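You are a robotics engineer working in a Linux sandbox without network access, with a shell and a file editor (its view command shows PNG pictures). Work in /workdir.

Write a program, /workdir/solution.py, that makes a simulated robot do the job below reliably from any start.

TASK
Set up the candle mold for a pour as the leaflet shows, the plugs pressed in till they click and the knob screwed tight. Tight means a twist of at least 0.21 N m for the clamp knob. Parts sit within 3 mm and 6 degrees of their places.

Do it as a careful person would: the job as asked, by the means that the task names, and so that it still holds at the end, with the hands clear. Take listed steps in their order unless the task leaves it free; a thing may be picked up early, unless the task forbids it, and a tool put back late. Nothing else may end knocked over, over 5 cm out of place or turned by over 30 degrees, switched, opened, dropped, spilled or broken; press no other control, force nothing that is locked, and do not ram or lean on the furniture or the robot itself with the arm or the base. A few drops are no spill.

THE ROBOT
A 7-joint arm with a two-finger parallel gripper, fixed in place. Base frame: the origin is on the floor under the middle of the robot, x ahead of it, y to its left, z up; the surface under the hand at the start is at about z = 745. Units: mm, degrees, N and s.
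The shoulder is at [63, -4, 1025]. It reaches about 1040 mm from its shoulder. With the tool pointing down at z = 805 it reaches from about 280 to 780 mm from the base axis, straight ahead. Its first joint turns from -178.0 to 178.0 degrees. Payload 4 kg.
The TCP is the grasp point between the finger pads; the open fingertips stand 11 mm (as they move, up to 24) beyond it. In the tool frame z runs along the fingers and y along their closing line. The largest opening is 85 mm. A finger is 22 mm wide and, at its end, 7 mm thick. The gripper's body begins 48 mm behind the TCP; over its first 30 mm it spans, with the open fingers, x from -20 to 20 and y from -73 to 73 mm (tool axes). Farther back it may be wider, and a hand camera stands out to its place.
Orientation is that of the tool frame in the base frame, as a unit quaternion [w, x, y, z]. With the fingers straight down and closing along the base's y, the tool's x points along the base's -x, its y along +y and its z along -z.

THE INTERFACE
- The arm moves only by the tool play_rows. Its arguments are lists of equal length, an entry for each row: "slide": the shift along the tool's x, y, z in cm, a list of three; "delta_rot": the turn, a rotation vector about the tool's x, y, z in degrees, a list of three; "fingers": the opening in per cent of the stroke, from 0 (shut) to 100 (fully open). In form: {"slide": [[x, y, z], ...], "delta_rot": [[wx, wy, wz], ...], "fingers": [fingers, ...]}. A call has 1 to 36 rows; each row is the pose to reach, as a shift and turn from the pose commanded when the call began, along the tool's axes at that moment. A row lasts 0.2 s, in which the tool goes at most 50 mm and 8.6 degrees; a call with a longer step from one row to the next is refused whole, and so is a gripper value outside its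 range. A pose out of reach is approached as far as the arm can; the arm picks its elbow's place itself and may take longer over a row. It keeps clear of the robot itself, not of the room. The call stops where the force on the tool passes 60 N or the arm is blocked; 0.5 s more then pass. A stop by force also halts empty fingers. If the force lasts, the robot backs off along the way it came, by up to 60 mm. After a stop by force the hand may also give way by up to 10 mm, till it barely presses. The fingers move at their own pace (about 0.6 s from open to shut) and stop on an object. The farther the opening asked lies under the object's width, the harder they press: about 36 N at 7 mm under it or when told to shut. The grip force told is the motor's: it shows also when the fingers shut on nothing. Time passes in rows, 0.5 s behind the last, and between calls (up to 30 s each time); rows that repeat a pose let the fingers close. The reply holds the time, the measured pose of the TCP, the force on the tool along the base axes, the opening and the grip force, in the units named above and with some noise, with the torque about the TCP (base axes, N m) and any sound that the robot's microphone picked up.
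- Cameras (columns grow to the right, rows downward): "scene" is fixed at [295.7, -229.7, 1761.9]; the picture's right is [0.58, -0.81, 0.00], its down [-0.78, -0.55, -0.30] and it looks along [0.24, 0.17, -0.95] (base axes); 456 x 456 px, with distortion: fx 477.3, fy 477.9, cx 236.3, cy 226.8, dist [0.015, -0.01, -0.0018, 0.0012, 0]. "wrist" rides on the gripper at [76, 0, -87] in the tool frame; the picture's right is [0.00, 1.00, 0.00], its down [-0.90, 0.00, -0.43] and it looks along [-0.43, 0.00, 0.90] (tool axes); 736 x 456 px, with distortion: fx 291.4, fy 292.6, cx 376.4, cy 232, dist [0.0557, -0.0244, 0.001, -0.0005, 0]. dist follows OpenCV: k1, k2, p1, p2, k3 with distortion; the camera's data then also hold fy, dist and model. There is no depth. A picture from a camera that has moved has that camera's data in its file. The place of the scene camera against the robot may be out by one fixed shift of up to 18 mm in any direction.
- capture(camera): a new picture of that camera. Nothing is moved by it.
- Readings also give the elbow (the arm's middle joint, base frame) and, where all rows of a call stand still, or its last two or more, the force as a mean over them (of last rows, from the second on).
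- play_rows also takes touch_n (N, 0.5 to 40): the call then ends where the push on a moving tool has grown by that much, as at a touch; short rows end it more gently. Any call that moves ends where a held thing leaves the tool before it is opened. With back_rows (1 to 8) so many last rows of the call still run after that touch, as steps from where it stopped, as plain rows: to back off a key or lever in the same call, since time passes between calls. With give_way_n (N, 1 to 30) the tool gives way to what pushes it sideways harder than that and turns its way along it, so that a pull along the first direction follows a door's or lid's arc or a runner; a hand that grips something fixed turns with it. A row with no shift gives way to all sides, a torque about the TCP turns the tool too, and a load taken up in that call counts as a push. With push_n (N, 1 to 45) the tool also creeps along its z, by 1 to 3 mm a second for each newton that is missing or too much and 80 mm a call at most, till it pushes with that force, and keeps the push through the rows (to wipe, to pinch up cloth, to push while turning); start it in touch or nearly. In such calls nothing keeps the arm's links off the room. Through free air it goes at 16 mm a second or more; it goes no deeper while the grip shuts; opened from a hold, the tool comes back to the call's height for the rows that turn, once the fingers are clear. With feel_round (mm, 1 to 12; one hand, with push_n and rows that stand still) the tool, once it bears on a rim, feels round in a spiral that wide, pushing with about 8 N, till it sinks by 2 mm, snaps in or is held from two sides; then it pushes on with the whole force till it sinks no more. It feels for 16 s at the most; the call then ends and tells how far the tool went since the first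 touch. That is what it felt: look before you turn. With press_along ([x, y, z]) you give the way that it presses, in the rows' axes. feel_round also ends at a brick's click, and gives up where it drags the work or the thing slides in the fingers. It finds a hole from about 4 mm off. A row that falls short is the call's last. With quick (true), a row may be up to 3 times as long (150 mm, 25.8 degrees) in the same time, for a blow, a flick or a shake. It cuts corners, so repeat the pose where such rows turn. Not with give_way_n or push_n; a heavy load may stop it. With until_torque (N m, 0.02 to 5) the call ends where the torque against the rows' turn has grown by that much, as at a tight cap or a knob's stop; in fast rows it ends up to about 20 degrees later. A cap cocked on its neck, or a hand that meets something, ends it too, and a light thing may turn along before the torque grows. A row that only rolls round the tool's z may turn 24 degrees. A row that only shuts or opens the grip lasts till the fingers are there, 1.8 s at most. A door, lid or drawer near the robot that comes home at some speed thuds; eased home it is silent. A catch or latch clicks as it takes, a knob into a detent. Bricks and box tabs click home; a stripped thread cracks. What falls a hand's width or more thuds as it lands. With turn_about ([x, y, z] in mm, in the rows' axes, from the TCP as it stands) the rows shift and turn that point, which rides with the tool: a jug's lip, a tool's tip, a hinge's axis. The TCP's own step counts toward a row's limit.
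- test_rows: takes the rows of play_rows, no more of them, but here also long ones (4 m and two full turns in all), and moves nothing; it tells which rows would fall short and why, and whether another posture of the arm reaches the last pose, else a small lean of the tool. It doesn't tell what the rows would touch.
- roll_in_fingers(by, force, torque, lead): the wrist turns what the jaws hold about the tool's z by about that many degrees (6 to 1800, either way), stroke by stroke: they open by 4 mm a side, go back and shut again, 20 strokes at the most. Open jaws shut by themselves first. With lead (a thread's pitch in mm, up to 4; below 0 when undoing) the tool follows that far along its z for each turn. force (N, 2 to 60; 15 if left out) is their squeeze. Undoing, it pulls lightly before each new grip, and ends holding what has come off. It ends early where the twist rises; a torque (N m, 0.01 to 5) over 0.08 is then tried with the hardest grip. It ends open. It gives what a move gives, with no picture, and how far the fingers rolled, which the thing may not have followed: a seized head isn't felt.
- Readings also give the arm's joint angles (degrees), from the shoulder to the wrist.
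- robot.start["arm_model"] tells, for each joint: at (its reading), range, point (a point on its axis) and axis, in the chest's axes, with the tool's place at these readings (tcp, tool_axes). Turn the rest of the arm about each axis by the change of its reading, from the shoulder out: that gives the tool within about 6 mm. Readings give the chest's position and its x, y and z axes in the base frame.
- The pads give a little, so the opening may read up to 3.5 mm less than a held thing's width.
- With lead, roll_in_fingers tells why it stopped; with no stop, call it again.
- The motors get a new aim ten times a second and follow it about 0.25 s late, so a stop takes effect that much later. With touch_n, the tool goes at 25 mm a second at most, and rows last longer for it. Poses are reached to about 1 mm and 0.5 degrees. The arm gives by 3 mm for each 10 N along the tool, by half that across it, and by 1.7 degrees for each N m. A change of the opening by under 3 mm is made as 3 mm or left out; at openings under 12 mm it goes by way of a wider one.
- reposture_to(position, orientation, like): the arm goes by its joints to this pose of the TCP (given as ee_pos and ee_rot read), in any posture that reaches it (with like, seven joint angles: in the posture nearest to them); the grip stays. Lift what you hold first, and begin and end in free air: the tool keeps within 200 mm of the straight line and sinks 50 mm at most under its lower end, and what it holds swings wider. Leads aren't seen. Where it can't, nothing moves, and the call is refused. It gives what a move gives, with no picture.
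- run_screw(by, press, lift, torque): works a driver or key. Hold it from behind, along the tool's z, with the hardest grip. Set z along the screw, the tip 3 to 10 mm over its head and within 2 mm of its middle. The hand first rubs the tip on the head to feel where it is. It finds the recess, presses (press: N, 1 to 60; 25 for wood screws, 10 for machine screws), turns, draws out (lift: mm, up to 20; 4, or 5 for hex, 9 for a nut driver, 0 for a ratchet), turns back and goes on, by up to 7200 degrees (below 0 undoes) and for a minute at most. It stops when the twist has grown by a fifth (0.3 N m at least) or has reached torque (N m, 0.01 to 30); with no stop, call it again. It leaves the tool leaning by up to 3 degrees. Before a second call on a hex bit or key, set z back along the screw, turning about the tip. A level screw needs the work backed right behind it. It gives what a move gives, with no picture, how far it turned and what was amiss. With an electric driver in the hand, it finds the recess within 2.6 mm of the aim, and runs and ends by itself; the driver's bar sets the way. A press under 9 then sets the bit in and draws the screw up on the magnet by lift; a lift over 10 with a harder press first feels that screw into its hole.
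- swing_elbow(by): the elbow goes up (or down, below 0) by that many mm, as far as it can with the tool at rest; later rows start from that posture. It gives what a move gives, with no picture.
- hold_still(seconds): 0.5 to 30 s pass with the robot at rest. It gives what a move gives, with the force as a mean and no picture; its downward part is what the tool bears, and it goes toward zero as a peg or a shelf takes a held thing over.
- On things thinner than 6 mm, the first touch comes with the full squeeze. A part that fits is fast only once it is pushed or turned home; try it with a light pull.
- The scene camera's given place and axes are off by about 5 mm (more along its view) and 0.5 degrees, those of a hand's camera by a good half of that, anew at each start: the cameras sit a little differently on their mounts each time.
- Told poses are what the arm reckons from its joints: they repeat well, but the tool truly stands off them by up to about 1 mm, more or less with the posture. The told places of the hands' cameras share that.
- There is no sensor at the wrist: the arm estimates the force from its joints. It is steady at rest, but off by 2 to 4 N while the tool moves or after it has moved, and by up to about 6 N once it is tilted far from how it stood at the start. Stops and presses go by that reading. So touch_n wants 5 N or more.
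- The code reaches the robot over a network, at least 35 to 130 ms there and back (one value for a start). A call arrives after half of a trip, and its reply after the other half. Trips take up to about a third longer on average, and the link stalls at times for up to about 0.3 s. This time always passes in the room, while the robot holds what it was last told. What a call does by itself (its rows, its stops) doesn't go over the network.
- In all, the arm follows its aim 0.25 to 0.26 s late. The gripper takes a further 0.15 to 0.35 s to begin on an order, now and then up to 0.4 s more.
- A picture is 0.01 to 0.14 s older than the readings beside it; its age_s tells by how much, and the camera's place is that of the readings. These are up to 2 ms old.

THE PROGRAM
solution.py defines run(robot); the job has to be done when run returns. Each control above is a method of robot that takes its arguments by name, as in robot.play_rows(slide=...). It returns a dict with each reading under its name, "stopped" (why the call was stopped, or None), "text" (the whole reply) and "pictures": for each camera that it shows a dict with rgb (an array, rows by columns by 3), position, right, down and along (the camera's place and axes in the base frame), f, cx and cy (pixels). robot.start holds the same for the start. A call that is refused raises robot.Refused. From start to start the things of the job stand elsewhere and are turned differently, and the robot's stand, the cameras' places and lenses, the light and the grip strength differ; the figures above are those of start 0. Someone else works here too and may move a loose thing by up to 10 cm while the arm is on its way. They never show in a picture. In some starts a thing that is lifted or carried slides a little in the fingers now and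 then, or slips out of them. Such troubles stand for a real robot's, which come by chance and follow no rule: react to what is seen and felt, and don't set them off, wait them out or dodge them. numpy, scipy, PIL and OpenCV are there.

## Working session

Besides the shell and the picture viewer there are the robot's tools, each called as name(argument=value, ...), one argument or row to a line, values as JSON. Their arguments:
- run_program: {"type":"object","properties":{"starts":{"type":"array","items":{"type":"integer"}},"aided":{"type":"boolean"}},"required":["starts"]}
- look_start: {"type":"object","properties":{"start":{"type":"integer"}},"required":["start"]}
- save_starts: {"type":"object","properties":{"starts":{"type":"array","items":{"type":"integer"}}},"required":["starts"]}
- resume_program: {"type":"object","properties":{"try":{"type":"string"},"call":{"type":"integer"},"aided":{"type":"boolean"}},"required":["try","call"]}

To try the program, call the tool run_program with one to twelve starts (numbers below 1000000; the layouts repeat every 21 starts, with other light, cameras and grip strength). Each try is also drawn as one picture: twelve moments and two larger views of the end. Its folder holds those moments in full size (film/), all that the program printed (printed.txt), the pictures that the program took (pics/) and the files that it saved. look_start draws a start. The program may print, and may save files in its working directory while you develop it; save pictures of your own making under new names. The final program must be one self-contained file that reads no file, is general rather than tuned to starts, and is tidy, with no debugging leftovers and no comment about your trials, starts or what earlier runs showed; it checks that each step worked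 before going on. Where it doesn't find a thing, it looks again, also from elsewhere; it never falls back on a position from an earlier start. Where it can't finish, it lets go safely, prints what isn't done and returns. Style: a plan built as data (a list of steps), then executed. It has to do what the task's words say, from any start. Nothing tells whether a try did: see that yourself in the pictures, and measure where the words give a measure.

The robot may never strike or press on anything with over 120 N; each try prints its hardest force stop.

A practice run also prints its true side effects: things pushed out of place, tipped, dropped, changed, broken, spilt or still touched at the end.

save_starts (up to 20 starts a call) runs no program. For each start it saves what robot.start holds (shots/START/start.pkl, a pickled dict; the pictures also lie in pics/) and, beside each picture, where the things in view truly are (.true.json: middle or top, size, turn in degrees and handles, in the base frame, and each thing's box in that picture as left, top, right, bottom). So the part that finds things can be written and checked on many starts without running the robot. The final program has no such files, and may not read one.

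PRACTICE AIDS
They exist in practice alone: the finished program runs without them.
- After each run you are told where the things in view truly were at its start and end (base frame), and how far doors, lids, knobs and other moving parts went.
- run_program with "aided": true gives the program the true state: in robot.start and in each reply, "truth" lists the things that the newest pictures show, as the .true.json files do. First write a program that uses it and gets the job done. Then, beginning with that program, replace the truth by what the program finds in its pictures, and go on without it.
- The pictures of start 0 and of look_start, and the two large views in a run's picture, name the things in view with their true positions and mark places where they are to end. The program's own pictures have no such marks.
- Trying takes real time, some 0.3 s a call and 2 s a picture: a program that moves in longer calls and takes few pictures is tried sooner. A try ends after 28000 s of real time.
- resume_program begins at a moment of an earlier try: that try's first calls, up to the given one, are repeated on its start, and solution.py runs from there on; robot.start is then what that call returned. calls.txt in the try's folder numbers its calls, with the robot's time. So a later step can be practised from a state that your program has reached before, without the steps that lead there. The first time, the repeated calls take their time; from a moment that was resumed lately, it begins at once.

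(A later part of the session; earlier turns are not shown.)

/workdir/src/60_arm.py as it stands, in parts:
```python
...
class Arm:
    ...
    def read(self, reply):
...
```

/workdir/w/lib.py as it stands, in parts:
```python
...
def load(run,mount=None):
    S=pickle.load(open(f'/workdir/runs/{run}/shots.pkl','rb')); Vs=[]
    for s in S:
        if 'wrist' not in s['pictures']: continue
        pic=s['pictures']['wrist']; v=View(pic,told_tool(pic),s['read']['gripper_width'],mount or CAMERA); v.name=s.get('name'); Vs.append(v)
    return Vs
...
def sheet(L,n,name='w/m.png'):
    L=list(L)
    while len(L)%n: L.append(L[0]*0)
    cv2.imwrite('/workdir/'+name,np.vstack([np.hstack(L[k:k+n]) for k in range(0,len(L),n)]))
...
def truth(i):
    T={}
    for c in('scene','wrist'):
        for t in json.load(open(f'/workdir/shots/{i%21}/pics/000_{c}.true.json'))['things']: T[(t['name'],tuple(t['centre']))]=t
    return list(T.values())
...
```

```bash
cd /workdir && cat src/80_job* w/dev.py
```

```text
# ---------------------------------------------------------------- the plan

@dataclass(eq=False)
class Step:
    kind: Kind
    spot: np.ndarray      # where it goes, in the frame of the mold base
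    seat: float           # the height of its underside above the plate when it is home
    entry: float          # how far above that it first meets what it goes into or onto
    rest: float           # how far above that it comes to rest by itself
    finish: str = ""      # the method of Job that brings it home from there
    spin: float = 0.0

    @property
    def clear(self):
        """How far above its seat it is free of everything."""
        over_pin = self.kind.family == "tube"
        return (PIN_SEAT + PIN.height - self.seat if over_pin else self.entry) + (SLIDE + 6 if self.kind.two_ended else 14)


PIN_SEAT = 6.5
PLAN = ([Step(PLUGS[size], spot, 0.0, 5.0, 1.2, "press_till_click") for size, spot in SOCKETS]
        + [Step(PIN, spot, PIN_SEAT, 13.5, 0.0) for _, spot in SOCKETS]
        + [Step(TUBES[size], spot, 6.0, 14.0, 0.0) for size, spot in SOCKETS]
        + [Step(RINGS[size], spot, 70.2, 23.3, 0.0, spin=45) for size, spot in SOCKETS]
        + [Step(CROSS, vec(0, 0, 0), 86.1, 30.0, 0.0),
           Step(KNOB, vec(0, 0, 0), 101.8, 14.0, 7.5, "screw_tight")])

TRIES_PER_STEP = 12
PLUG_PUSH = 45.0
THREAD_PITCH = 1.25
KNOB_TORQUE = 0.32

# Spots to look at, from the mold base: the first round, and a wider one for what that one missed.
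ROUNDS = ([(-110, y) for y in (-360, -120, 120, 360)] + [(130, y) for y in (360, 120, -120, -360)],
          [(170, y) for y in (-440, -240, 0, 240, 440)] + [(-170, y) for y in (440, 240, 0, -240, -440)])
SOCKET_VIEWS = ((-135, 0), (-85, 22), (-30, -12), (30, 22), (85, -12), (135, 8))      # heading, lean
TABLE_SPOTS = [vec(600, y, MAT_Z) for y in (150, 350, -50, -250, 500)]                # to look for the base


# ---------------------------------------------------------------- carrying it out

class Trouble(Exception):
    """Something did not go as planned."""


def centred(kind, hold):
    """A part's pose in the tool frame after the fingers have drawn it into their middle plane."""
    flat = vec(1, 0, 1)
    R = swing(hold.axis, hold.axis * flat) @ hold.R
    return Pose(kind.middle(hold) * flat - R[:, 2] * kind.height / 2, R)


class Job:
    def __init__(self, robot):
        self.robot = robot
        self.arm = Arm(robot)
        self.planner = Planner(self.arm, None)
        self.room = None
        self.base_moved = False
        self.load = None          # the part in the hand, posed in the tool frame
        self.done = {}            # the part that each finished step has put in place

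    # -- moving

    def holds(self):
        return bool(self.load) and self.arm.width > max(2 * self.load.kind.grip_radius - 7, 2.0)

    def expect(self, stop=None):
        if self.load and not self.holds():
            raise Trouble(f"the {self.load.kind.name} is not in the fingers")
        if stop:
            raise Trouble(stop)

    def travel(self, goal):
        arm = self.arm
        if abs(arm.reply["joint angles"][2]) > 30:
            arm.raise_elbow()
        self.expect(arm.play(self.planner.route(goal, self.load) if self.room else arm.sweep(arm.aim, goal, 40.0)))
        if norm(arm.pose.p - goal.p) > 5:
            raise Trouble("the arm fell short of its goal")

    def let_go(self):
        kind, self.load = self.load.kind, None
        self.arm.grip(kind.open_width)
        self.expect(self.arm.move(backed(self.arm.aim, kind.hover), 18.0))

    # -- looking

    def views_from(self, poses):
        views = []
        for pose in filter(None, poses):
            self.travel(pose)
            views.append(self.arm.look())
        return views

    def views_of(self, spots, distance):
        self.arm.opening = FULL_OPENING
        return self.views_from(self.planner.viewpoint(np.r_[spot[:2], MAT_Z], distance) for spot in spots)

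    def chart(self, centre=None, half=None):
        """A chart of the table round a place, or of all of it."""
        base = self.room.base.p
        low, high = vec(TABLE_FRONT, base[1] - 560), vec(base[0] + 340, base[1] + 560)
        if centre is not None:
            centre = np.clip(centre[:2], low, high)
            low, high = np.maximum(low, centre - half), np.minimum(high, centre + half)
        return Chart(low, high, self.room)

    def survey(self):
        """Finds the mold base, sets the camera right by it, and finds all that stands round it."""
        arm, table, former = self.arm, Chart((TABLE_FRONT, -600), (950, 800)), self.room
        first = self.planner.viewpoint(TABLE_SPOTS[0], 380)
        if former:
            self.views_from([first])
        else:
            arm.reposture(first)
        self.room = self.planner.room = None
        for spot in TABLE_SPOTS:
            base = find_base(table, self.views_of([spot], 380))
            if not base:
                continue
            headings = [arm.azimuth(base.p) + heading for heading, _ in SOCKET_VIEWS]
            axes = [tool_axes(heading, leaning(heading, lean)) for heading, (_, lean) in zip(headings, SOCKET_VIEWS)]
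            views = self.views_from(Pose(base.p - R[:, 2] * 185, R) for R in axes)
            self.travel(backed(arm.aim, 50))
            views += self.views_of([base.p[:2] + offset for offset in ROUNDS[0]], 380)
            mount, base, miss = calibrate(base, views)
            m = CAMERA.inverse() * mount; log('mount', m.p, turn_vector(m.R), 'base', base.p, base.yaw, miss) #DEV
            if miss < 0.45 and shows_base(views[0], base, []) and shows_base(views[5], base, []):
                break
        else:
            raise Trouble("the mold base was not found")
        if former and abs(wrap(base.yaw - former.base.yaw)) > 90:
            base = spun(base, 180)
        arm.mount, self.base_moved = mount, False
        self.room = self.planner.room = Room(base, find_mat(table, views), find_leaflet(views))
        for step, part in self.done.items():
            part.pose = self.target(step)
            self.room.seated.append(part)
        self.rescan(self.chart(), views)
        if not self.room.is_complete():
            self.rescan(self.chart(), views + self.views_of([base.p[:2] + offset for offset in ROUNDS[1]], 340))

    def rescan(self, chart, views):
        """Brings what is known of the parts on a chart up to date."""
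        room, doubtful = self.room, []
        for step, part in list(self.done.items()):
            if not step.finish and self.is_on_top(step) and room.in_sight(part, views) > 2:
                if refined(part.kind, [part.pose], views).score < 0.25:
                    log('UNSEATED', step.kind.name, step.spot) #DEV
                    room.seated.remove(self.done.pop(step))
        for part in list(room.loose):
            if chart.contains(part.middle) and room.in_sight(part, views) > 1:
                seen = refined(part.kind, [part.pose], views)
                room.loose.remove(part)
                (room.loose if seen.score > seen.kind.sure else doubtful).append(seen)
        room.add(find_parts(chart, views, room, doubtful))
        log('rescan', len(room.loose), len(room.seated), '; '.join(f'{p.kind.name} {p.middle.round()} t{p.pose.tilt:.0f} {p.score:.2f}' for p in room.loose)) #DEV

    def search(self, near=None):
        """Looks for the parts that are not accounted for: near a place first, then everywhere."""
        base = self.room.base.p
        if near is not None:
            middle = vec(np.clip(near[0], 420, base[0] + 110), near[1])
            spots = [middle + offset for offset in ((-60, -80), (-60, 80), (60, 80), (60, -80))]
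            self.rescan(self.chart(near, 240), self.views_of(spots, 310))
        for offsets in ROUNDS:
            if near is None or not self.room.is_complete():
                self.rescan(self.chart(), self.views_of([base[:2] + offset for offset in offsets], 340))
                near = base

    def review(self, views, without=None):
        """Checks that the loose parts in sight still lie where they did. Gives whether they all do."""
        for part in self.room.loose:
            near = [view for view in views if norm(view.pose.p - part.middle) < 290 and self.room.in_sight(part, [view])]
            if near and part is not without:
                pose = fit(part.kind, part.pose, near, motions(np.eye(3)[:2]), (3, 2))
                if max(agreement(part.kind, pose, [view]) for view in near) < 0.3:
                    log('GONE', part.kind.name, part.middle, [round(agreement(part.kind, pose, [view]), 2) for view in near]) #DEV
                    self.room.loose.remove(part)
                    self.search(part.middle)
                    return False
        return True

    def target(self, step):
        base = self.room.base
        return spun(Pose(base.to_world(step.spot + UP * step.seat), base.R), step.spin)

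    def is_on_top(self, step):
        later = PLAN[PLAN.index(step) + 1:]
        return not any(other in self.done and (norm(other.spot - step.spot) < 1 or other.kind is CROSS) for other in later)

    def sits(self, step, views):
        """Whether the views show the step's part in its place."""
        kind, target = step.kind, self.target(step)
        if len(views) > 1:
            pose = refined(kind, [target], views).pose
        else:
            pose = fit(kind, target, views, motions(np.eye(3)[:2]), (4, 3, 2, 1.5))
        score = agreement(kind, pose, views)
        log(' sits', kind.name, len(views), kind.middle(pose) - kind.middle(target), round(pose.tilt, 1), round(score, 2)) #DEV
        return score > (0.3 if len(views) > 1 else 0.5) and not differ(kind, pose, target, 5.0 if kind is PIN else 2.7, 5.5)

    # -- taking

    def seen_closely(self, part, views):
        """The part as two close views show it, or None if it is not in both."""
        kind = part.kind
        seen = refined(kind, [part.pose], views)
        if seen.score < kind.sure and not kind.two_ended:
            ways = itertools.chain(*attitudes(kind))
            seen = refined(kind, [part.pose] + [posed(kind, part.middle, *way) for way in ways], views)
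        log(' seen', seen.middle, 'moved', seen.middle - part.middle, 'tilt', round(seen.pose.tilt, 1), [round(agreement(kind, seen.pose, [v]), 2) for v in views]) #DEV
        if seen.score < kind.likely + 0.04 or min(agreement(kind, seen.pose, [view]) for view in views) < kind.likely - 0.05:
            return None
        if kind.family == "ring":
            seen.pose = with_spokes_on_axes(seen, views)
        return seen

    def approach(self, step):
        """Brings the hand over a part for this step and looks at it closely. Gives the part and its grasp."""
        arm, room, kind, target = self.arm, self.room, step.kind, self.target(step)

        def cost(option):
            grasp, part = option
            in_the_way = room.level(part.middle) > MAT_Z
            return grasp.cost + 60 * max(0, kind.sure - part.score) - 200 * in_the_way

        for _ in range(5):
            options = [(self.planner.grasp(part, target, step.clear), part) for part in room.loose if part.kind is kind]
            options = [(grasp, part) for grasp, part in options if grasp]
            if not options:
                break
            grasp, part = min(options, key=cost)
            log('take', kind.name, part.middle, 'pitch', grasp.pitch, 'cost', round(grasp.cost, 1)) #DEV
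            arm.opening = kind.open_width
            hover = backed(grasp.tool, kind.hover)
            views = self.views_from([self.planner.side_view(hover), hover])
            seen = self.seen_closely(part, views)
            if not seen:
                room.refute(part)
                self.search(part.middle)
                continue
            shifted = differ(kind, seen.pose, part.pose, 8.0, 12.0)
            part.pose, part.score = seen.pose, seen.score
            if self.review(views, without=part) and not shifted:
                grasp = self.planner.grasp(part, target, step.clear, like=grasp.tool)
                if grasp:
                    return part, grasp
        self.search()
        raise Trouble(f"no {kind.name} was found that the hand can take")

    def take(self, part, grasp):
        arm, kind = self.arm, part.kind
        hover, on_floor = backed(grasp.tool, kind.hover), self.room.headroom(grasp.tool, 0) < 1.5 and kind is PIN
        if norm(hover.p - arm.aim.p) > 8 or norm(turn_vector(hover.R.T @ arm.aim.R)) > 12:
            self.travel(hover)
        self.expect(arm.move(backed(grasp.tool, kind.hover - 16), 12.0))
        arm.move(grasp.tool.raised(2.0 * on_floor), 5.0, touch_n=10)
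        if norm(arm.pose.p - grasp.tool.p) > 4:
            raise Trouble(f"something is in the way of the fingers at the {kind.name}")
        if on_floor:
            arm.move(grasp.tool.raised(-6), 1.5, touch_n=6)
        arm.grip(2 * kind.grip_radius - 9)
        self.load = Part(kind, centred(kind, arm.pose.inverse() * grasp.tool * grasp.hold))
        log(' hold off', self.load.pose.p - grasp.hold.p, 'width', arm.width) #DEV
        self.room.loose.remove(part)
        self.expect()
        self.expect(arm.move(arm.aim.raised(25), 9.0))

    # -- putting

    def park(self):
        """Sets the part in the hand down, to be taken anew."""
        arm, load = self.arm, self.load
        for _ in range(3):
            tool = self.planner.parking(load)
            if not tool:
                raise Trouble(f"there is no room to set the {load.kind.name} down")
            log('park', load.kind.name, tool.p) #DEV
            self.travel(tool.raised(SLIDE + 4))
            if self.hold_is_kept(arm.look()):
                break
        arm.move(arm.aim.raised(-SLIDE - 14), 4.0, touch_n=6)
        self.expect()
        self.room.loose.append(Part(load.kind, arm.pose * load.pose))
        self.let_go()

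    def hold_is_kept(self, view):
        """Whether the part lies in the hand as thought. If it does not, corrects what is thought."""
        load = self.load
        if load.kind is PIN:
            return True
        seen, score = hold_in(view, load)
        if score < 0.3 or not differ(load.kind, seen, load.pose, 1.6, 3.0):
            return True
        load.pose = seen
        return False

    def line_up(self, step):
        """Brings the held part over its place. Gives the tool's pose for its seat, or None if there is none."""
        room, load = self.room, self.load
        for _ in range(4):
            put, price = self.planner.putting(step.kind, load.pose, self.target(step), step.clear)
            if price == np.inf:
                return None
            self.travel(put.raised(step.clear))
            view = self.arm.look()
            if not self.hold_is_kept(view):
                continue
            if not shows_base(view, room.base, room.seated + [Part(load.kind, view.tool * load.pose)]):
                self.base_moved = True
                raise Trouble("the mold base is not where it was")
            return put
        return None

    def lower(self, step, put, feeling):
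        """Lowers the held part onto its place. Gives whether it went down as far as it should."""
        arm, above = self.arm, put.raised(step.entry + 4)

        def height():
            self.expect()
            return arm.pose.p[2] - put.p[2] - step.rest

        if not arm.move(above, 5.0, touch_n=12):
            arm.settle(above)
            arm.move(arm.aim.raised(step.rest - step.entry - 12), 2.5, touch_n=8)
        log(' touched at', arm.pose.p - put.p) #DEV
        if feeling and 1.5 < height() < step.entry + 3:
            arm.play([arm.aim] * 10, push_n=10, feel_round=5, press_along=(-UP @ arm.aim.R).tolist())
            log(' felt to', arm.pose.p - put.p) #DEV
        return height() < (8.0 if step.kind is PIN else 2.5)

    def gauge_pin(self, step, put):
        """Finds how far the pin has slid in the fingers, by touching the plug's top with it beside the hole."""
        arm, beside = self.arm, put.shifted(8 * put.R[:, 1])
        self.expect(arm.move(beside.raised(step.clear), 10.0))
        touched = arm.move(beside.raised(step.entry - 6), 3.0, touch_n=8)
        slid = arm.pose.p[2] - put.p[2] - step.entry
        log(' pin slid', slid) #DEV
        if touched and abs(slid) > 2:
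            self.load.pose = self.load.pose.shifted(-slid * UP @ put.R)
        self.expect(arm.move(arm.aim.raised(12), 6.0))

    def press_till_click(self, step):
        arm = self.arm
        arm.play([arm.aim] * 12, push_n=PLUG_PUSH)
        for _ in range(4):
            if arm.heard("snap") or arm.force[2] > PLUG_PUSH + 9:
                break
            arm.play([arm.aim.raised(-1.2)] * 3)
        arm.move(Pose(arm.pose.p, arm.aim.R), 5.0)
        return arm.heard("snap")

    def screw_tight(self, step):
        """Turns the knob down till it is tight. If it binds early or does not take, undoes it again."""
        arm, turned, stop = self.arm, 0.0, ""
        needed = 360 * step.rest / THREAD_PITCH
        while not stop and turned < 2 * needed:
            rolled, stop = arm.roll(by=1800, force=15, torque=KNOB_TORQUE, lead=THREAD_PITCH)
            turned += max(rolled, 90.0)
        log(' turned', turned, stop) #DEV
        if "torque" in stop and turned > 0.6 * needed:
            return True
        for _ in range(6):
            arm.roll(by=-1800, force=25, lead=-THREAD_PITCH)
            if arm.width < 2 * KNOB.grip_radius + 2:
                break
        arm.grip(2 * KNOB.grip_radius - 9)
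        self.load.pose = Pose(self.load.pose.p * vec(0, 0, 1), self.load.pose.R)
        return False

    def place(self, step):
        """Puts the held part in its place, or sets it down if it is held the wrong way for that."""
        arm = self.arm
        arm.sounds.clear()
        for attempt in range(4):
            put = self.line_up(step)
            if not put:
                return self.park()
            if self.lower(step, put, feeling=attempt > 0) or arm.heard("snap"):
                if not step.finish or getattr(self, step.finish)(step):
                    break
            self.expect(arm.move(put.raised(step.clear), 10.0))
            if step.kind is PIN and attempt == 0:
                self.gauge_pin(step, put)
        else:
            return self.park()
        self.done[step] = part = Part(step.kind, self.target(step))
        self.room.seated.append(part)
        self.let_go()
        views = [arm.look()]
        if not self.sits(step, views) or step.kind is KNOB: #DEV
            views += self.views_from([self.planner.side_view(arm.aim)])
            if not self.sits(step, views) and not step.finish:
                self.room.seated.remove(self.done.pop(step))
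                self.room.loose.append(part)
                raise Trouble(f"the {step.kind.name} is not seen in its place")
        self.review(views)

    def empty_hand(self):
        """Sets down what the hand holds, without letting it fall, and backs off."""
        arm = self.arm
        if not self.load:
            arm.move(backed(arm.aim, 25), 9.0)
            return
        try:
            self.expect()
            self.expect(arm.move(arm.aim.raised(25), 9.0))
            self.park()
        except Trouble:
            if self.holds():
                arm.move(arm.aim.raised(-250), 5.0, touch_n=8)
            if self.load:
                self.let_go()

    def recover(self):
        """Gets the hand empty and free, and finds out where things are now."""
        where = self.arm.pose.p
        if self.base_moved and self.room:
            self.room.floors.append((self.room.base.raised(POST_HEIGHT), vec(190, 190)))
        self.empty_hand()
        if self.base_moved or not self.room:
            self.survey()
        else:
            self.search(where)

    def carry_out(self, plan):
        tries, troubled = dict.fromkeys(plan, 0), False
        while pending := [step for step in plan if step not in self.done]:
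            step = pending[0]
            tries[step] += 1
            if tries[step] > TRIES_PER_STEP:
                return
            log('STEP', step.kind.name, step.spot, 'calls', self.robot.n, 'time', self.arm.reply['time']) #DEV
            try:
                if troubled:
                    self.recover()
                    troubled = False
                    continue
                self.take(*self.approach(step))
                self.place(step)
            except Trouble as trouble:
                print(f"{step.kind.name}: {trouble}")
                log('TROUBLE', trouble) #DEV
                troubled = True


def run(robot):
    job = Job(robot)
    try:
        job.survey()
        job.carry_out(PLAN)
    except Trouble as trouble:
        print(f"Stopped: {trouble}")
    job.empty_hand()
    job.views_of([job.room.base.p], 300)
    print("done", len(job.done))


# ================= development recorder (not part of the final program)
import pickle as _pk, time as _tm, traceback as _tb, builtins as _bi
_LOG = open('log.txt', 'w'); _VIEWS = []; _VF = open('views.pkl', 'wb')
def log(*a): _bi.print(*a, file=_LOG, flush=True)
np.set_printoptions(suppress=True, precision=2, linewidth=200)
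class _Rec:
    def __init__(s, r): s._r = r; s.start = r.start; s.Refused = r.Refused; s.n = 0
    def __getattr__(s, name):
        f = getattr(s._r, name)
        def g(**kw):
            r = f(**kw); s.n += 1
            opt = {k: v for k, v in kw.items() if k not in ('slide', 'delta_rot', 'fingers', 'position', 'orientation', 'like', 'camera')}
            if 'ee_pos' in r:
                std = ('time', 'ee_', 'wrist_force', 'moment', 'grip', 'joint', 'elbow', 'chest')
                extra = [l[:230] for l in r['text'].split('\n') if not l.startswith(std)]
                log(f"  #{s.n} {name} {len(kw.get('slide', []))} {opt or ''} t={r['time']} p={r['ee_pos']} F={r['wrist_force']} M={r['moment']} w={r['gripper_width']} g={r['grip_force']} J={[round(j) for j in r['joint angles']]}", ' | '.join(extra))
            else: log(f"  #{s.n} {name} view {len(_VIEWS)}" if name == 'capture' else f"  #{s.n} {name} {r['text'][:200]}")
            if name == 'capture': s.pic = r
            return r
        return g
_look = Arm.look
def _rec_look(self):
    v = _look(self); pic = self.robot.pic
    _VIEWS.append(0); _pk.dump(dict(pic=pic['pictures']['wrist'], tool=(v.tool.p, v.tool.R), opening=v.opening, mount=(self.mount.p, self.mount.R), truth=pic.get('truth'), call=self.robot.n), _VF); _VF.flush(); return v
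Arm.look = _rec_look
_run = run
def run(robot):
    t0 = _tm.process_time()
    try: _run(_Rec(robot))
    except Exception: log(_tb.format_exc()); raise
    finally:
        import resource; log('cpu', round(_tm.process_time() - t0), 'rss', resource.getrusage(0).ru_maxrss // 1024)
```

```bash
cd /workdir && cat w/lib.py w/ev.sh w/lg.sh w/ev.py w/v1.py w/v5.py; ls runs | tail -30
```

```text
import glob, pickle, json, sys, time
def log(*a): pass
for _f in sorted(glob.glob('/workdir/src/*.py')): exec(compile(open(_f).read(),_f,'exec'))
np.set_printoptions(suppress=True,precision=2,linewidth=200)
def told_tool(pic):
    return Pose(pic['position'],Rotation.from_matrix(np.c_[pic['right'],pic['down'],pic['along']]).as_matrix())*CAMERA.inverse()
def load(run,mount=None):
    S=pickle.load(open(f'/workdir/runs/{run}/shots.pkl','rb')); Vs=[]
    for s in S:
        if 'wrist' not in s['pictures']: continue
        pic=s['pictures']['wrist']; v=View(pic,told_tool(pic),s['read']['gripper_width'],mount or CAMERA); v.name=s.get('name'); Vs.append(v)
    return Vs
def draw(view,items,centre=None,half=70,zoom=3,gain=1.3):
    c=np.round(view.project(items[0][0].middle(items[0][1]) if centre is None else centre)).astype(int)
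    M=np.array([[zoom,0,-(c[0]-half)*zoom],[0,zoom,-(c[1]-half)*zoom]],float)
    im=cv2.warpAffine(np.clip(view.rgb[:,:,::-1]*gain,0,255).astype(np.uint8),M,(int(2*half*zoom),)*2,flags=cv2.INTER_CUBIC)
    for kind,pose in items:
        f=match_edges(kind,pose,view,2.0)
        if not f: continue
        for p,o,w in zip(view.project(f[0]),f[2],f[3]):
            q=M@np.r_[p,1]; cv2.circle(im,(int(round(q[0])),int(round(q[1]))),1,(0,255,0) if w*np.exp(-.5*(o/.8)**2)>.5 else (255,0,255),-1)
    return im
def sheet(L,n,name='w/m.png'):
    L=list(L)
    while len(L)%n: L.append(L[0]*0)
    cv2.imwrite('/workdir/'+name,np.vstack([np.hstack(L[k:k+n]) for k in range(0,len(L),n)]))
def views(run,mount='last'):
    f=open(f'/workdir/runs/{run}/views.pkl','rb'); D=[]; out=[]
    try:
        while 1:
            d=pickle.load(f); D+=d if isinstance(d,list) else [d]
    except EOFError: pass
    for d in D:
        v=View(d['pic'],Pose(*d['tool']),d['opening'],Pose(*D[-1]['mount']) if mount=='last' else mount); v.truth=d['truth']; v.call=d['call']; out.append(v)
    return out
def truth(i):
    T={}
    for c in('scene','wrist'):
        for t in json.load(open(f'/workdir/shots/{i%21}/pics/000_{c}.true.json'))['things']: T[(t['name'],tuple(t['centre']))]=t
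    return list(T.values())
def recal(run):
    V=views(run)[:12 if run<'008' else 15]
    base=find_base(Chart((480,-20),(700,400)),V[6:8] if run<'008' else V[1:3]); m,base,e=calibrate(base,V); return views(run,m),base,m,e
#!/bin/bash
# event view: ev.sh run [from] [width]
sed -n "/${2:-^mount}/,\$p" /workdir/runs/$1/log.txt | grep -v -E "capture|^ base|slid\?|^ keys|swing_elbow" | sed -E 's/ J=\[[^]]*\]//; s/ M=\[[^]]*\]//; s/play_rows //; s/; the commanded pose now lies.*got//; s/the force on the tool changed by as much as was asked/touch/; s/ ?mean force: \[[^]]*\]//' | grep -v -E '^  #[0-9]+ [0-9]+ .*g=[0-9.]+ *(stopped in row [0-9]+: touch|\| heard: snap)? *$' | sed -E 's/ +/ /g' | cut -c1-${3:-200}
#!/bin/bash
# compact log view: lg.sh run [pattern-from] ; drops plain moves
f=/workdir/runs/$1/log.txt
sed -n "/${2:-^mount}/,\$p" $f | grep -v capture | sed -E 's/ J=\[[^]]*\]//; s/ M=\[[^]]*\]//; s/play_rows //; s/; the commanded pose now lies.*got//; s/the force on the tool changed by as much as was asked/touch/; s/mean force: \[[^]]*\]//' | grep -v -E '^  #[0-9]+ [0-9]+  t=.*g=[0-9.]+ *$' | grep -v swing_elbow | sed -E 's/^(rescan [0-9]+ [0-9]+).*/\1/' | cut -c1-${3:-220}
exec(open('/workdir/w/lib.py').read())
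NAME={'mold plug':'plug','mold tube':'tube','centering ring':'ring','wick pin':'pin','clamp cross':'cross','clamp knob':'knob'}
def short(n):
    for a,b in NAME.items(): n=n.replace(a,b)
    return n
def report(found,cand,T,verbose=True):
    used=set(); out=[]
    for p in sorted(found,key=lambda p:p.kind.name):
        c=[(norm(p.middle-t['centre']),i) for i,t in enumerate(T) if short(t['name'])==p.kind.name]
        d,i=min(c) if c else (999,-1)
        if d<15: used.add(i); out.append(f"{p.kind.name} {p.score:.2f} e={p.middle-T[i]['centre']} t{p.pose.tilt:.0f}/{T[i]['tilt']}" if verbose or d>2.5 or p.score<p.kind.sure else '')
        else: out.append(f"?? {p.kind.name} {p.score:.2f} {p.middle} t{p.pose.tilt:.0f}")
    for i,t in enumerate(T):
        if i not in used: out.append(f"MISSED {t['name']} {t['centre']} t{t['tilt']}")
    f=[p for p in cand if not any(norm(p.middle-q.middle)<6 and p.kind is q.kind for q in found)]
    out.append('false: '+', '.join(f"{p.kind.name} {p.score:.2f}{'o' if any(p.overlaps(q) for q in found) else ''}" for p in sorted(f,key=lambda p:-p.score)[:6]))
    print(len(found),'; '.join(o for o in out if o))
if __name__=='__main__':
  for run in sys.argv[1:]:
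    V,base=recal(run)[:2]; V=V[:12 if run<'008' else 15]; i=int(run.split('start')[1]); t0=time.time()
    lo,hi=base.p+vec(-300,-520,0),base.p+vec(300,520,0); room=Room(base,find_mat(Chart(lo,hi),V),find_leaflet(V)); found=find_parts(Chart(lo,hi,room),V,room,[]); cand=find_parts.candidates
    print(run,round(time.time()-t0,1),end=' '); report(found,cand,truth(i),len(sys.argv)<3)
exec(open('/workdir/w/lib.py').read())
V=views(sys.argv[1]); idx=[int(a) for a in sys.argv[2].split(',')]
L=[]
for i in idx:
    v=V[i]; im=np.clip(v.rgb[:,:,::-1]*1.2,0,255).astype(np.uint8)
    if len(sys.argv)>3:
        im=cv2.resize(im[150:420,226:526],None,fx=1.5,fy=1.5,interpolation=cv2.INTER_CUBIC)
    im=np.ascontiguousarray(im); cv2.putText(im,str(i),(5,20),0,0.7,(0,0,255),2); L.append(im)
sheet(L,3 if len(sys.argv)>3 else 2)
exec(open('/workdir/w/lib.py').read())
V,base=recal('012_start35')[:2]; V=V[:25]
k=TUBES['slim']; true=posed(k,vec(426,458,762.5),compass(-93+90)); L=[]
for ax in (-3,-93):
    p=refined(k,[posed(k,vec(426,458,762.5),compass(ax))],V); print(ax,p.middle,p.pose.axis,p.score)
    if ax==-3 or p.score>best.score: best=p
for v in nearest_views(best.middle,V,3): L.append(draw(v,[(k,best.pose)],half=72,zoom=3,gain=1.0))
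f=max((refined(k,[posed(k,vec(889,687,763),compass(a))],V) for a in range(0,180,30)),key=lambda p:p.score); print(f.middle,f.score)
for v in (nearest_views(f.middle,V,3)*2)[:3]: L.append(draw(v,[(k,f.pose)],half=72,zoom=3,gain=1.0))
sheet(L,3)
table=Chart((TABLE_FRONT,-600),(950,800)); room=Room(base,find_mat(table,V[1:15]),None)
ch=Chart(vec(TABLE_FRONT,base.p[1]-560),vec(base.p[0]+340,base.p[1]+560),room)
for g in lying_rods(k,ch,V[1:]): p=refined(k,g,V[1:]); print(k.middle(g[0]),g[0].axis,'->',p.middle,round(p.score,2))
007_start10
007_start12
007_start16
007_start18
007_start2
007_start6
009_start0
010_start1
010_start10
010_start12
010_start16
010_start18
010_start2
012_start23
012_start24
012_start27
012_start28
012_start31
012_start33
012_start35
012_start37
```

```bash
cd /workdir && for r in 012_start31 012_start33; do echo == $r; n=$(grep -n "TROUBLE" runs/$r/log.txt | head -1 | cut -d: -f1); awk -v n=$n 'NR>n-42 && NR<n+6' runs/$r/log.txt | grep -v -E "capture|^ base" | sed -E 's/ M=\[[^]]*\]//; s/play_rows //; s/ F=\[[^]]*\]//' | cut -c1-230; done; python - <<'E'
import pickle
s=pickle.load(open('/workdir/shots/0/start.pkl','rb'))
print(s['arm_model'])
E
```

```text
== 012_start31
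  #180 11 {'touch_n': 8} t=335.5 p=[619.5, 178.1, 835.2] w=46.6 g=40.0 J=[30, 52, 23, 67, -16, 67, -122] stopped in row 11: the force on the tool changed by as much as was asked; the commanded pose now lies on the row's line, as f
 touched at [0.69 0.22 0.05]
  #181 2  t=336.9 p=[619.5, 178.0, 835.2] w=59.9 g=0.0 J=[30, 52, 23, 67, -16, 67, -122] mean force: [-0.53, 1.91, 2.83]
  #182 4  t=338.3 p=[621.4, 182.8, 895.3] w=59.9 g=0.0 J=[30, 49, 24, 62, -15, 75, -123] 
 sits wide tube 1 [0.57 0.01 0.  ] 0.0 0.77
STEP wide tube [-54.45   0.     0.  ] calls 183 time 338.3
take wide tube [811.79 410.01 767.46] pitch 30 cost 26.3
  #184 25  t=344.3 p=[716.6, 409.3, 817.4] w=59.9 g=0.0 J=[72, 72, 51, 81, 48, 6, -63] 
  #186 swing_elbow 0 {'by': 150} t=347.1 p=[716.8, 409.3, 817.8] w=59.9 g=0.1 J=[54, 62, 15, 80, 96, 30, -87] out of reach, approached as far as the arm can: row 1
  #187 10  t=349.8 p=[738.5, 409.0, 804.2] w=59.9 g=0.2 J=[50, 65, 11, 76, 98, 32, -136] 
 seen [811.73 410.34 767.54] moved [-0.06  0.33  0.08] tilt 88.9 [0.62, 0.54]
  #189 2  t=351.3 p=[751.5, 409.2, 796.3] w=59.9 g=0.0 J=[49, 66, 11, 73, 97, 31, -135] 
  #190 9 {'touch_n': 10} t=353.8 p=[790.1, 409.0, 774.0] w=59.9 g=0.1 J=[46, 72, 10, 64, 94, 29, -129] 
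  #191 2  t=355.2 p=[790.2, 408.8, 774.3] w=45.1 g=29.1 J=[46, 72, 10, 64, 94, 29, -129] mean force: [-2.12, 1.14, -0.44]
 hold off [-1.6  -0.   -0.37] width 45.1
  #192 3  t=356.4 p=[789.7, 408.7, 798.9] w=45.1 g=28.9 J=[46, 69, 9, 65, 92, 30, -126] 
  #193 36  t=364.9 p=[582.5, 150.1, 969.4] w=45.1 g=28.0 J=[-6, 25, -13, 99, 151, -40, 81] 
  #194 6  t=366.7 p=[538.8, 94.3, 943.8] w=45.1 g=28.9 J=[-18, 28, -15, 100, 150, -52, 98] 
 slid? [2.42 0.   2.59] 0.69
 in hand [2.42 0.   2.59] 3.9 0.18 0.69
  #196 9  t=370.1 p=[534.0, 97.6, 946.7] w=45.1 g=28.3 J=[-5, 15, -9, 121, 136, -18, 66] 
 in hand [-0.03 -0.    0.  ] 0.0 0.74 0.74
  #198 20 {'touch_n': 12} t=374.9 p=[534.3, 97.8, 850.0] w=45.1 g=28.3 J=[-29, 36, -43, 127, 128, 11, 83] 
  #199 1  t=375.6 p=[535.9, 96.7, 849.5] w=45.1 g=28.2 J=[-29, 37, -43, 127, 128, 10, 83] 
  #200 1  t=376.4 p=[535.4, 97.8, 849.3] w=45.1 g=28.0 J=[-29, 37, -43, 127, 128, 10, 83] 
  #201 11 {'touch_n': 8} t=378.9 p=[535.6, 97.9, 832.1] w=45.1 g=28.4 J=[-29, 40, -44, 127, 134, 14, 78] stopped in row 9: the force on the tool changed by as much as was asked; the commanded pose now lies on the row's line, as fa
 touched at [0.1  0.58 0.37]
  #202 2  t=380.2 p=[535.6, 98.0, 832.0] w=59.6 g=0.1 J=[-29, 40, -44, 127, 134, 14, 78] mean force: [0.44, 2.9, 2.19]
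  #203 4  t=381.8 p=[506.1, 81.4, 882.2] w=59.6 g=0.0 J=[-33, 27, -41, 130, 130, 2, 79] 
 sits wide tube 1 [-0.18  0.67  0.  ] 0.0 0.64
STEP slim tube [ 0.   54.45  0.  ] calls 204 time 381.8
take slim tube [663.43 264.43 788.42] pitch 0 cost 5.3
  #205 swing_elbow 0 {'by': 150} t=384.0 p=[506.2, 81.6, 882.0] w=59.6 g=0.1 J=[-33, 27, -41, 130, 130, 2, 79] out of reach, approached as far as the arm can: row 1
  #206 33  t=389.1 p=[578.5, 165.9, 930.6] w=47.7 g=0.0 J=[12, 27, -4, 97, 176, -39, 174] out of reach, approached as far as the arm can: row 22 (row 22: joint 5, 7 at its end (1 is at the shoulder); short by 13.0 mm and 11.0 degr
TROUBLE the arm fell short of its goal
STEP slim tube [ 0.   54.45  0.  ] calls 206 time 389.1
  #207 3  t=390.3 p=[572.3, 161.3, 954.7] w=47.7 g=0.1 J=[12, 24, -4, 96, 176, -42, 174] 
  #208 7  t=391.5 p=[563.4, 154.4, 957.8] w=85.1 g=0.1 J=[12, 23, -3, 97, 176, -43, 174] out of reach, approached as far as the arm can: row 3 (row 3: joint 5, 7 at its end (1 is at the shoulder); short by 27.0 mm and 2.0 degrees)
TROUBLE the arm fell short of its goal
STEP slim tube [ 0.   54.45  0.  ] calls 208 time 391.5
== 012_start33
 sits pin 1 [0.81 0.56 0.  ] 0.0 0.68
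STEP wide tube [54.45  0.    0.  ] calls 174 time 316.4
take wide tube [619.71 292.46 788.59] pitch 0 cost 2.8
  #175 12  t=320.0 p=[620.2, 292.8, 877.0] w=60.4 g=0.2 J=[33, 52, 13, 56, -11, 73, -63] 
  #177 11  t=323.0 p=[620.6, 292.1, 877.4] w=60.4 g=0.0 J=[26, 52, -2, 56, 2, 71, -1] 
 seen [620.08 292.26 789.5 ] moved [ 0.37 -0.2   0.91] tilt 0.0 [0.8, 0.84]
  #179 2  t=324.6 p=[620.1, 292.3, 861.7] w=60.4 g=0.0 J=[27, 53, -2, 57, 2, 70, -2] 
  #180 9 {'touch_n': 10} t=327.0 p=[620.5, 291.9, 817.6] w=60.4 g=0.0 J=[27, 56, -2, 60, 2, 64, -2] 
  #181 2  t=329.0 p=[620.4, 292.2, 817.9] w=46.8 g=36.7 J=[27, 56, -2, 60, 2, 64, -2] mean force: [0.0, 0.89, 1.52]
 hold off [-0.69 -0.    0.05] width 46.8
  #182 3  t=330.2 p=[620.3, 291.9, 843.0] w=46.8 g=36.3 J=[27, 54, -2, 59, 2, 67, -2] 
  #183 11  t=333.2 p=[617.8, 128.3, 951.2] w=46.8 g=35.9 J=[6, 40, -13, 67, 8, 73, 48] 
 slid? [ 0.61  0.   -0.59] 0.66
 in hand [ 0.14 -0.   -0.  ] 0.0 0.58 0.58
  #185 20 {'touch_n': 12} t=338.9 p=[617.7, 128.9, 853.3] w=46.8 g=36.8 J=[6, 46, -12, 75, 10, 60, 47] 
  #186 1  t=339.7 p=[618.1, 128.6, 853.5] w=46.8 g=36.4 J=[6, 46, -12, 75, 10, 60, 48] 
  #187 11 {'touch_n': 8} t=342.6 p=[618.9, 129.2, 835.9] w=46.8 g=36.2 J=[6, 47, -12, 76, 10, 58, 47] stopped in row 11: the force on the tool changed by as much as was asked; the commanded pose now lies on the row's line, as far 
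 touched at [0.53 0.22 0.47]
  #188 2  t=344.1 p=[618.9, 129.2, 835.9] w=60.0 g=0.1 J=[6, 47, -12, 76, 10, 58, 47] mean force: [0.46, 0.52, 1.98]
  #189 4  t=345.5 p=[618.1, 128.6, 895.8] w=60.0 g=0.1 J=[6, 43, -13, 72, 9, 66, 48] 
 sits wide tube 1 [0.55 0.35 0.  ] 0.0 0.83
STEP wide tube [-54.45   0.     0.  ] calls 190 time 345.5
take wide tube [775.85 505.32 767.36] pitch 30 cost 26.9
  #191 19  t=350.4 p=[725.8, 423.5, 816.8] w=60.0 g=0.1 J=[-5, 76, -54, 80, -20, -6, 36] 
  #193 swing_elbow 0 {'by': 150} t=355.6 p=[725.4, 423.9, 816.8] w=60.0 g=0.0 J=[11, 63, -17, 81, 66, -24, -76] out of reach, approached as far as the arm can: row 1
  #194 10  t=358.2 p=[737.2, 442.1, 804.0] w=60.0 g=0.0 J=[20, 64, -3, 77, 65, -31, -37] 
 seen [775.87 504.42 768.15] moved [ 0.02 -0.9   0.79] tilt 88.7 [0.62, 0.47]
  #196 2  t=359.7 p=[745.4, 452.3, 797.1] w=60.0 g=0.1 J=[21, 66, -4, 73, 70, -29, -43] 
  #197 9 {'touch_n': 10} t=362.1 p=[765.6, 485.1, 775.0] w=60.0 g=0.1 J=[23, 72, -4, 63, 75, -27, -50] 
  #198 2  t=364.1 p=[765.5, 485.0, 774.8] w=45.6 g=36.4 J=[23, 72, -4, 63, 75, -27, -50] mean force: [1.56, 0.23, 0.67]
 hold off [-1.12  0.   -0.1 ] width 45.6
  #199 3  t=365.4 p=[764.9, 484.2, 799.4] w=45.6 g=37.1 J=[23, 69, -4, 64, 78, -26, -53] 
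  #200 27  t=370.1 p=[614.4, 192.9, 909.9] w=45.6 g=36.1 J=[33, 45, 52, 98, 98, -72, -175] out of reach, approached as far as the arm can: row 16 (row 16: joint 7 at its end (1 is at the shoulder); short by 5.0 mm and 1.0 degrees)
TROUBLE the arm fell short of its goal
STEP wide tube [-54.45   0.     0.  ] calls 200 time 370.1
  #201 3  t=371.2 p=[614.3, 192.8, 920.6] w=45.6 g=36.6 J=[40, 52, 70, 98, 90, -86, -175] out of reach, approached as far as the arm can: row 2 (row 2: joint 7 at its end (1 is at the shoulder); short by 6.0 mm and 0.0 degrees)
park wide tube [581.31 236.15 811.12]
  #202 swing_elbow 0 {'by': 150} t=372.5 p=[614.3, 192.7, 920.6] w=45.6 g=35.4 J=[39, 50, 65, 98, 93, -82, -175] out of reach, approached as far as the arm can: row 1
  #203 22  t=377.6 p=[581.7, 236.3, 837.2] w=45.6 g=36.4 J=[53, 74, 67, 45, 144, -99, -116] 
{'at': [34.53, 25.17, -6.44, 68.45, 2.71, 86.49, 139.48], 'range': [[-175.0, 175.0], [-126.0, 126.0], [-175.0, 175.0], [2.0, 145.0], [-175.0, 175.0], [-117.0, 117.0], [-175.0, 175.0]], 'point': [[60.0, 0.0, -128.4], [63.0, -4.4, 0.0], [140.4, 41.0, 190.4], [210.0, 96.6, 381.1], [364.0, 236.7, 368.8], [444.2, 305.5, 362.4], [444.2, 305.8, 194.9]], 'axis': [[0.0, 0.0, 1.0], [-0.5668, 0.8238, 0.0], [-0.3504, -0.2411, -0.905], [-0.6469, 0.7611, 0.0477], [-0.7587, -0.6486, 0.0606], [-0.6498, 0.7601, 0.0005], [-0.0002, -0.0009, 1.0]], 'slides': [False, False, False, False, False, False, False], 'tcp': [444.2, 305.9, 52.9], 'tool_axes': [[-1.0, -0.0001, -0.0002], [-0.0001, 1.0, 0.0009], [0.0002, 0.0009, -1.0]]}
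```

```bash
cd /workdir && python - <<'E'
exec(open('/workdir/w/lib.py').read())
import collections
N=collections.defaultdict(list)
for i in range(20):
    for t in truth(i): N[t['name']].append((i,t['centre']))
for k,v in N.items():
    c=np.array([x[1] for x in v]); print(k,len(v),c.min(0),c.max(0))
L=[cv2.resize(cv2.imread(f'/workdir/shots/{i}/pics/000_scene.png'),(380,380),interpolation=cv2.INTER_AREA) for i in (14,10,12,3,5,9,13,17)]
sheet(L,4)
E
```

```text
wick pin 74 [ 710. -214.  797.] [760. 156. 797.]
wide mold tube 40 [619. 102. 768.] [811. 637. 789.]
wide centering ring 40 [ 396. -165.  753.] [763. 253. 762.]
slim mold tube 40 [356. -84. 762.] [783. 559. 789.]
slim centering ring 40 [ 379. -397.  753.] [749. 314. 762.]
clamp cross 20 [ 492. -342.  758.] [681. -62. 762.]
wide mold plug 24 [402. 113. 755.] [706. 562. 764.]
slim mold plug 40 [399. -78. 755.] [759. 659. 764.]
clamp knob 2 [ 737. -214.  763.] [ 759. -164.  763.]
```

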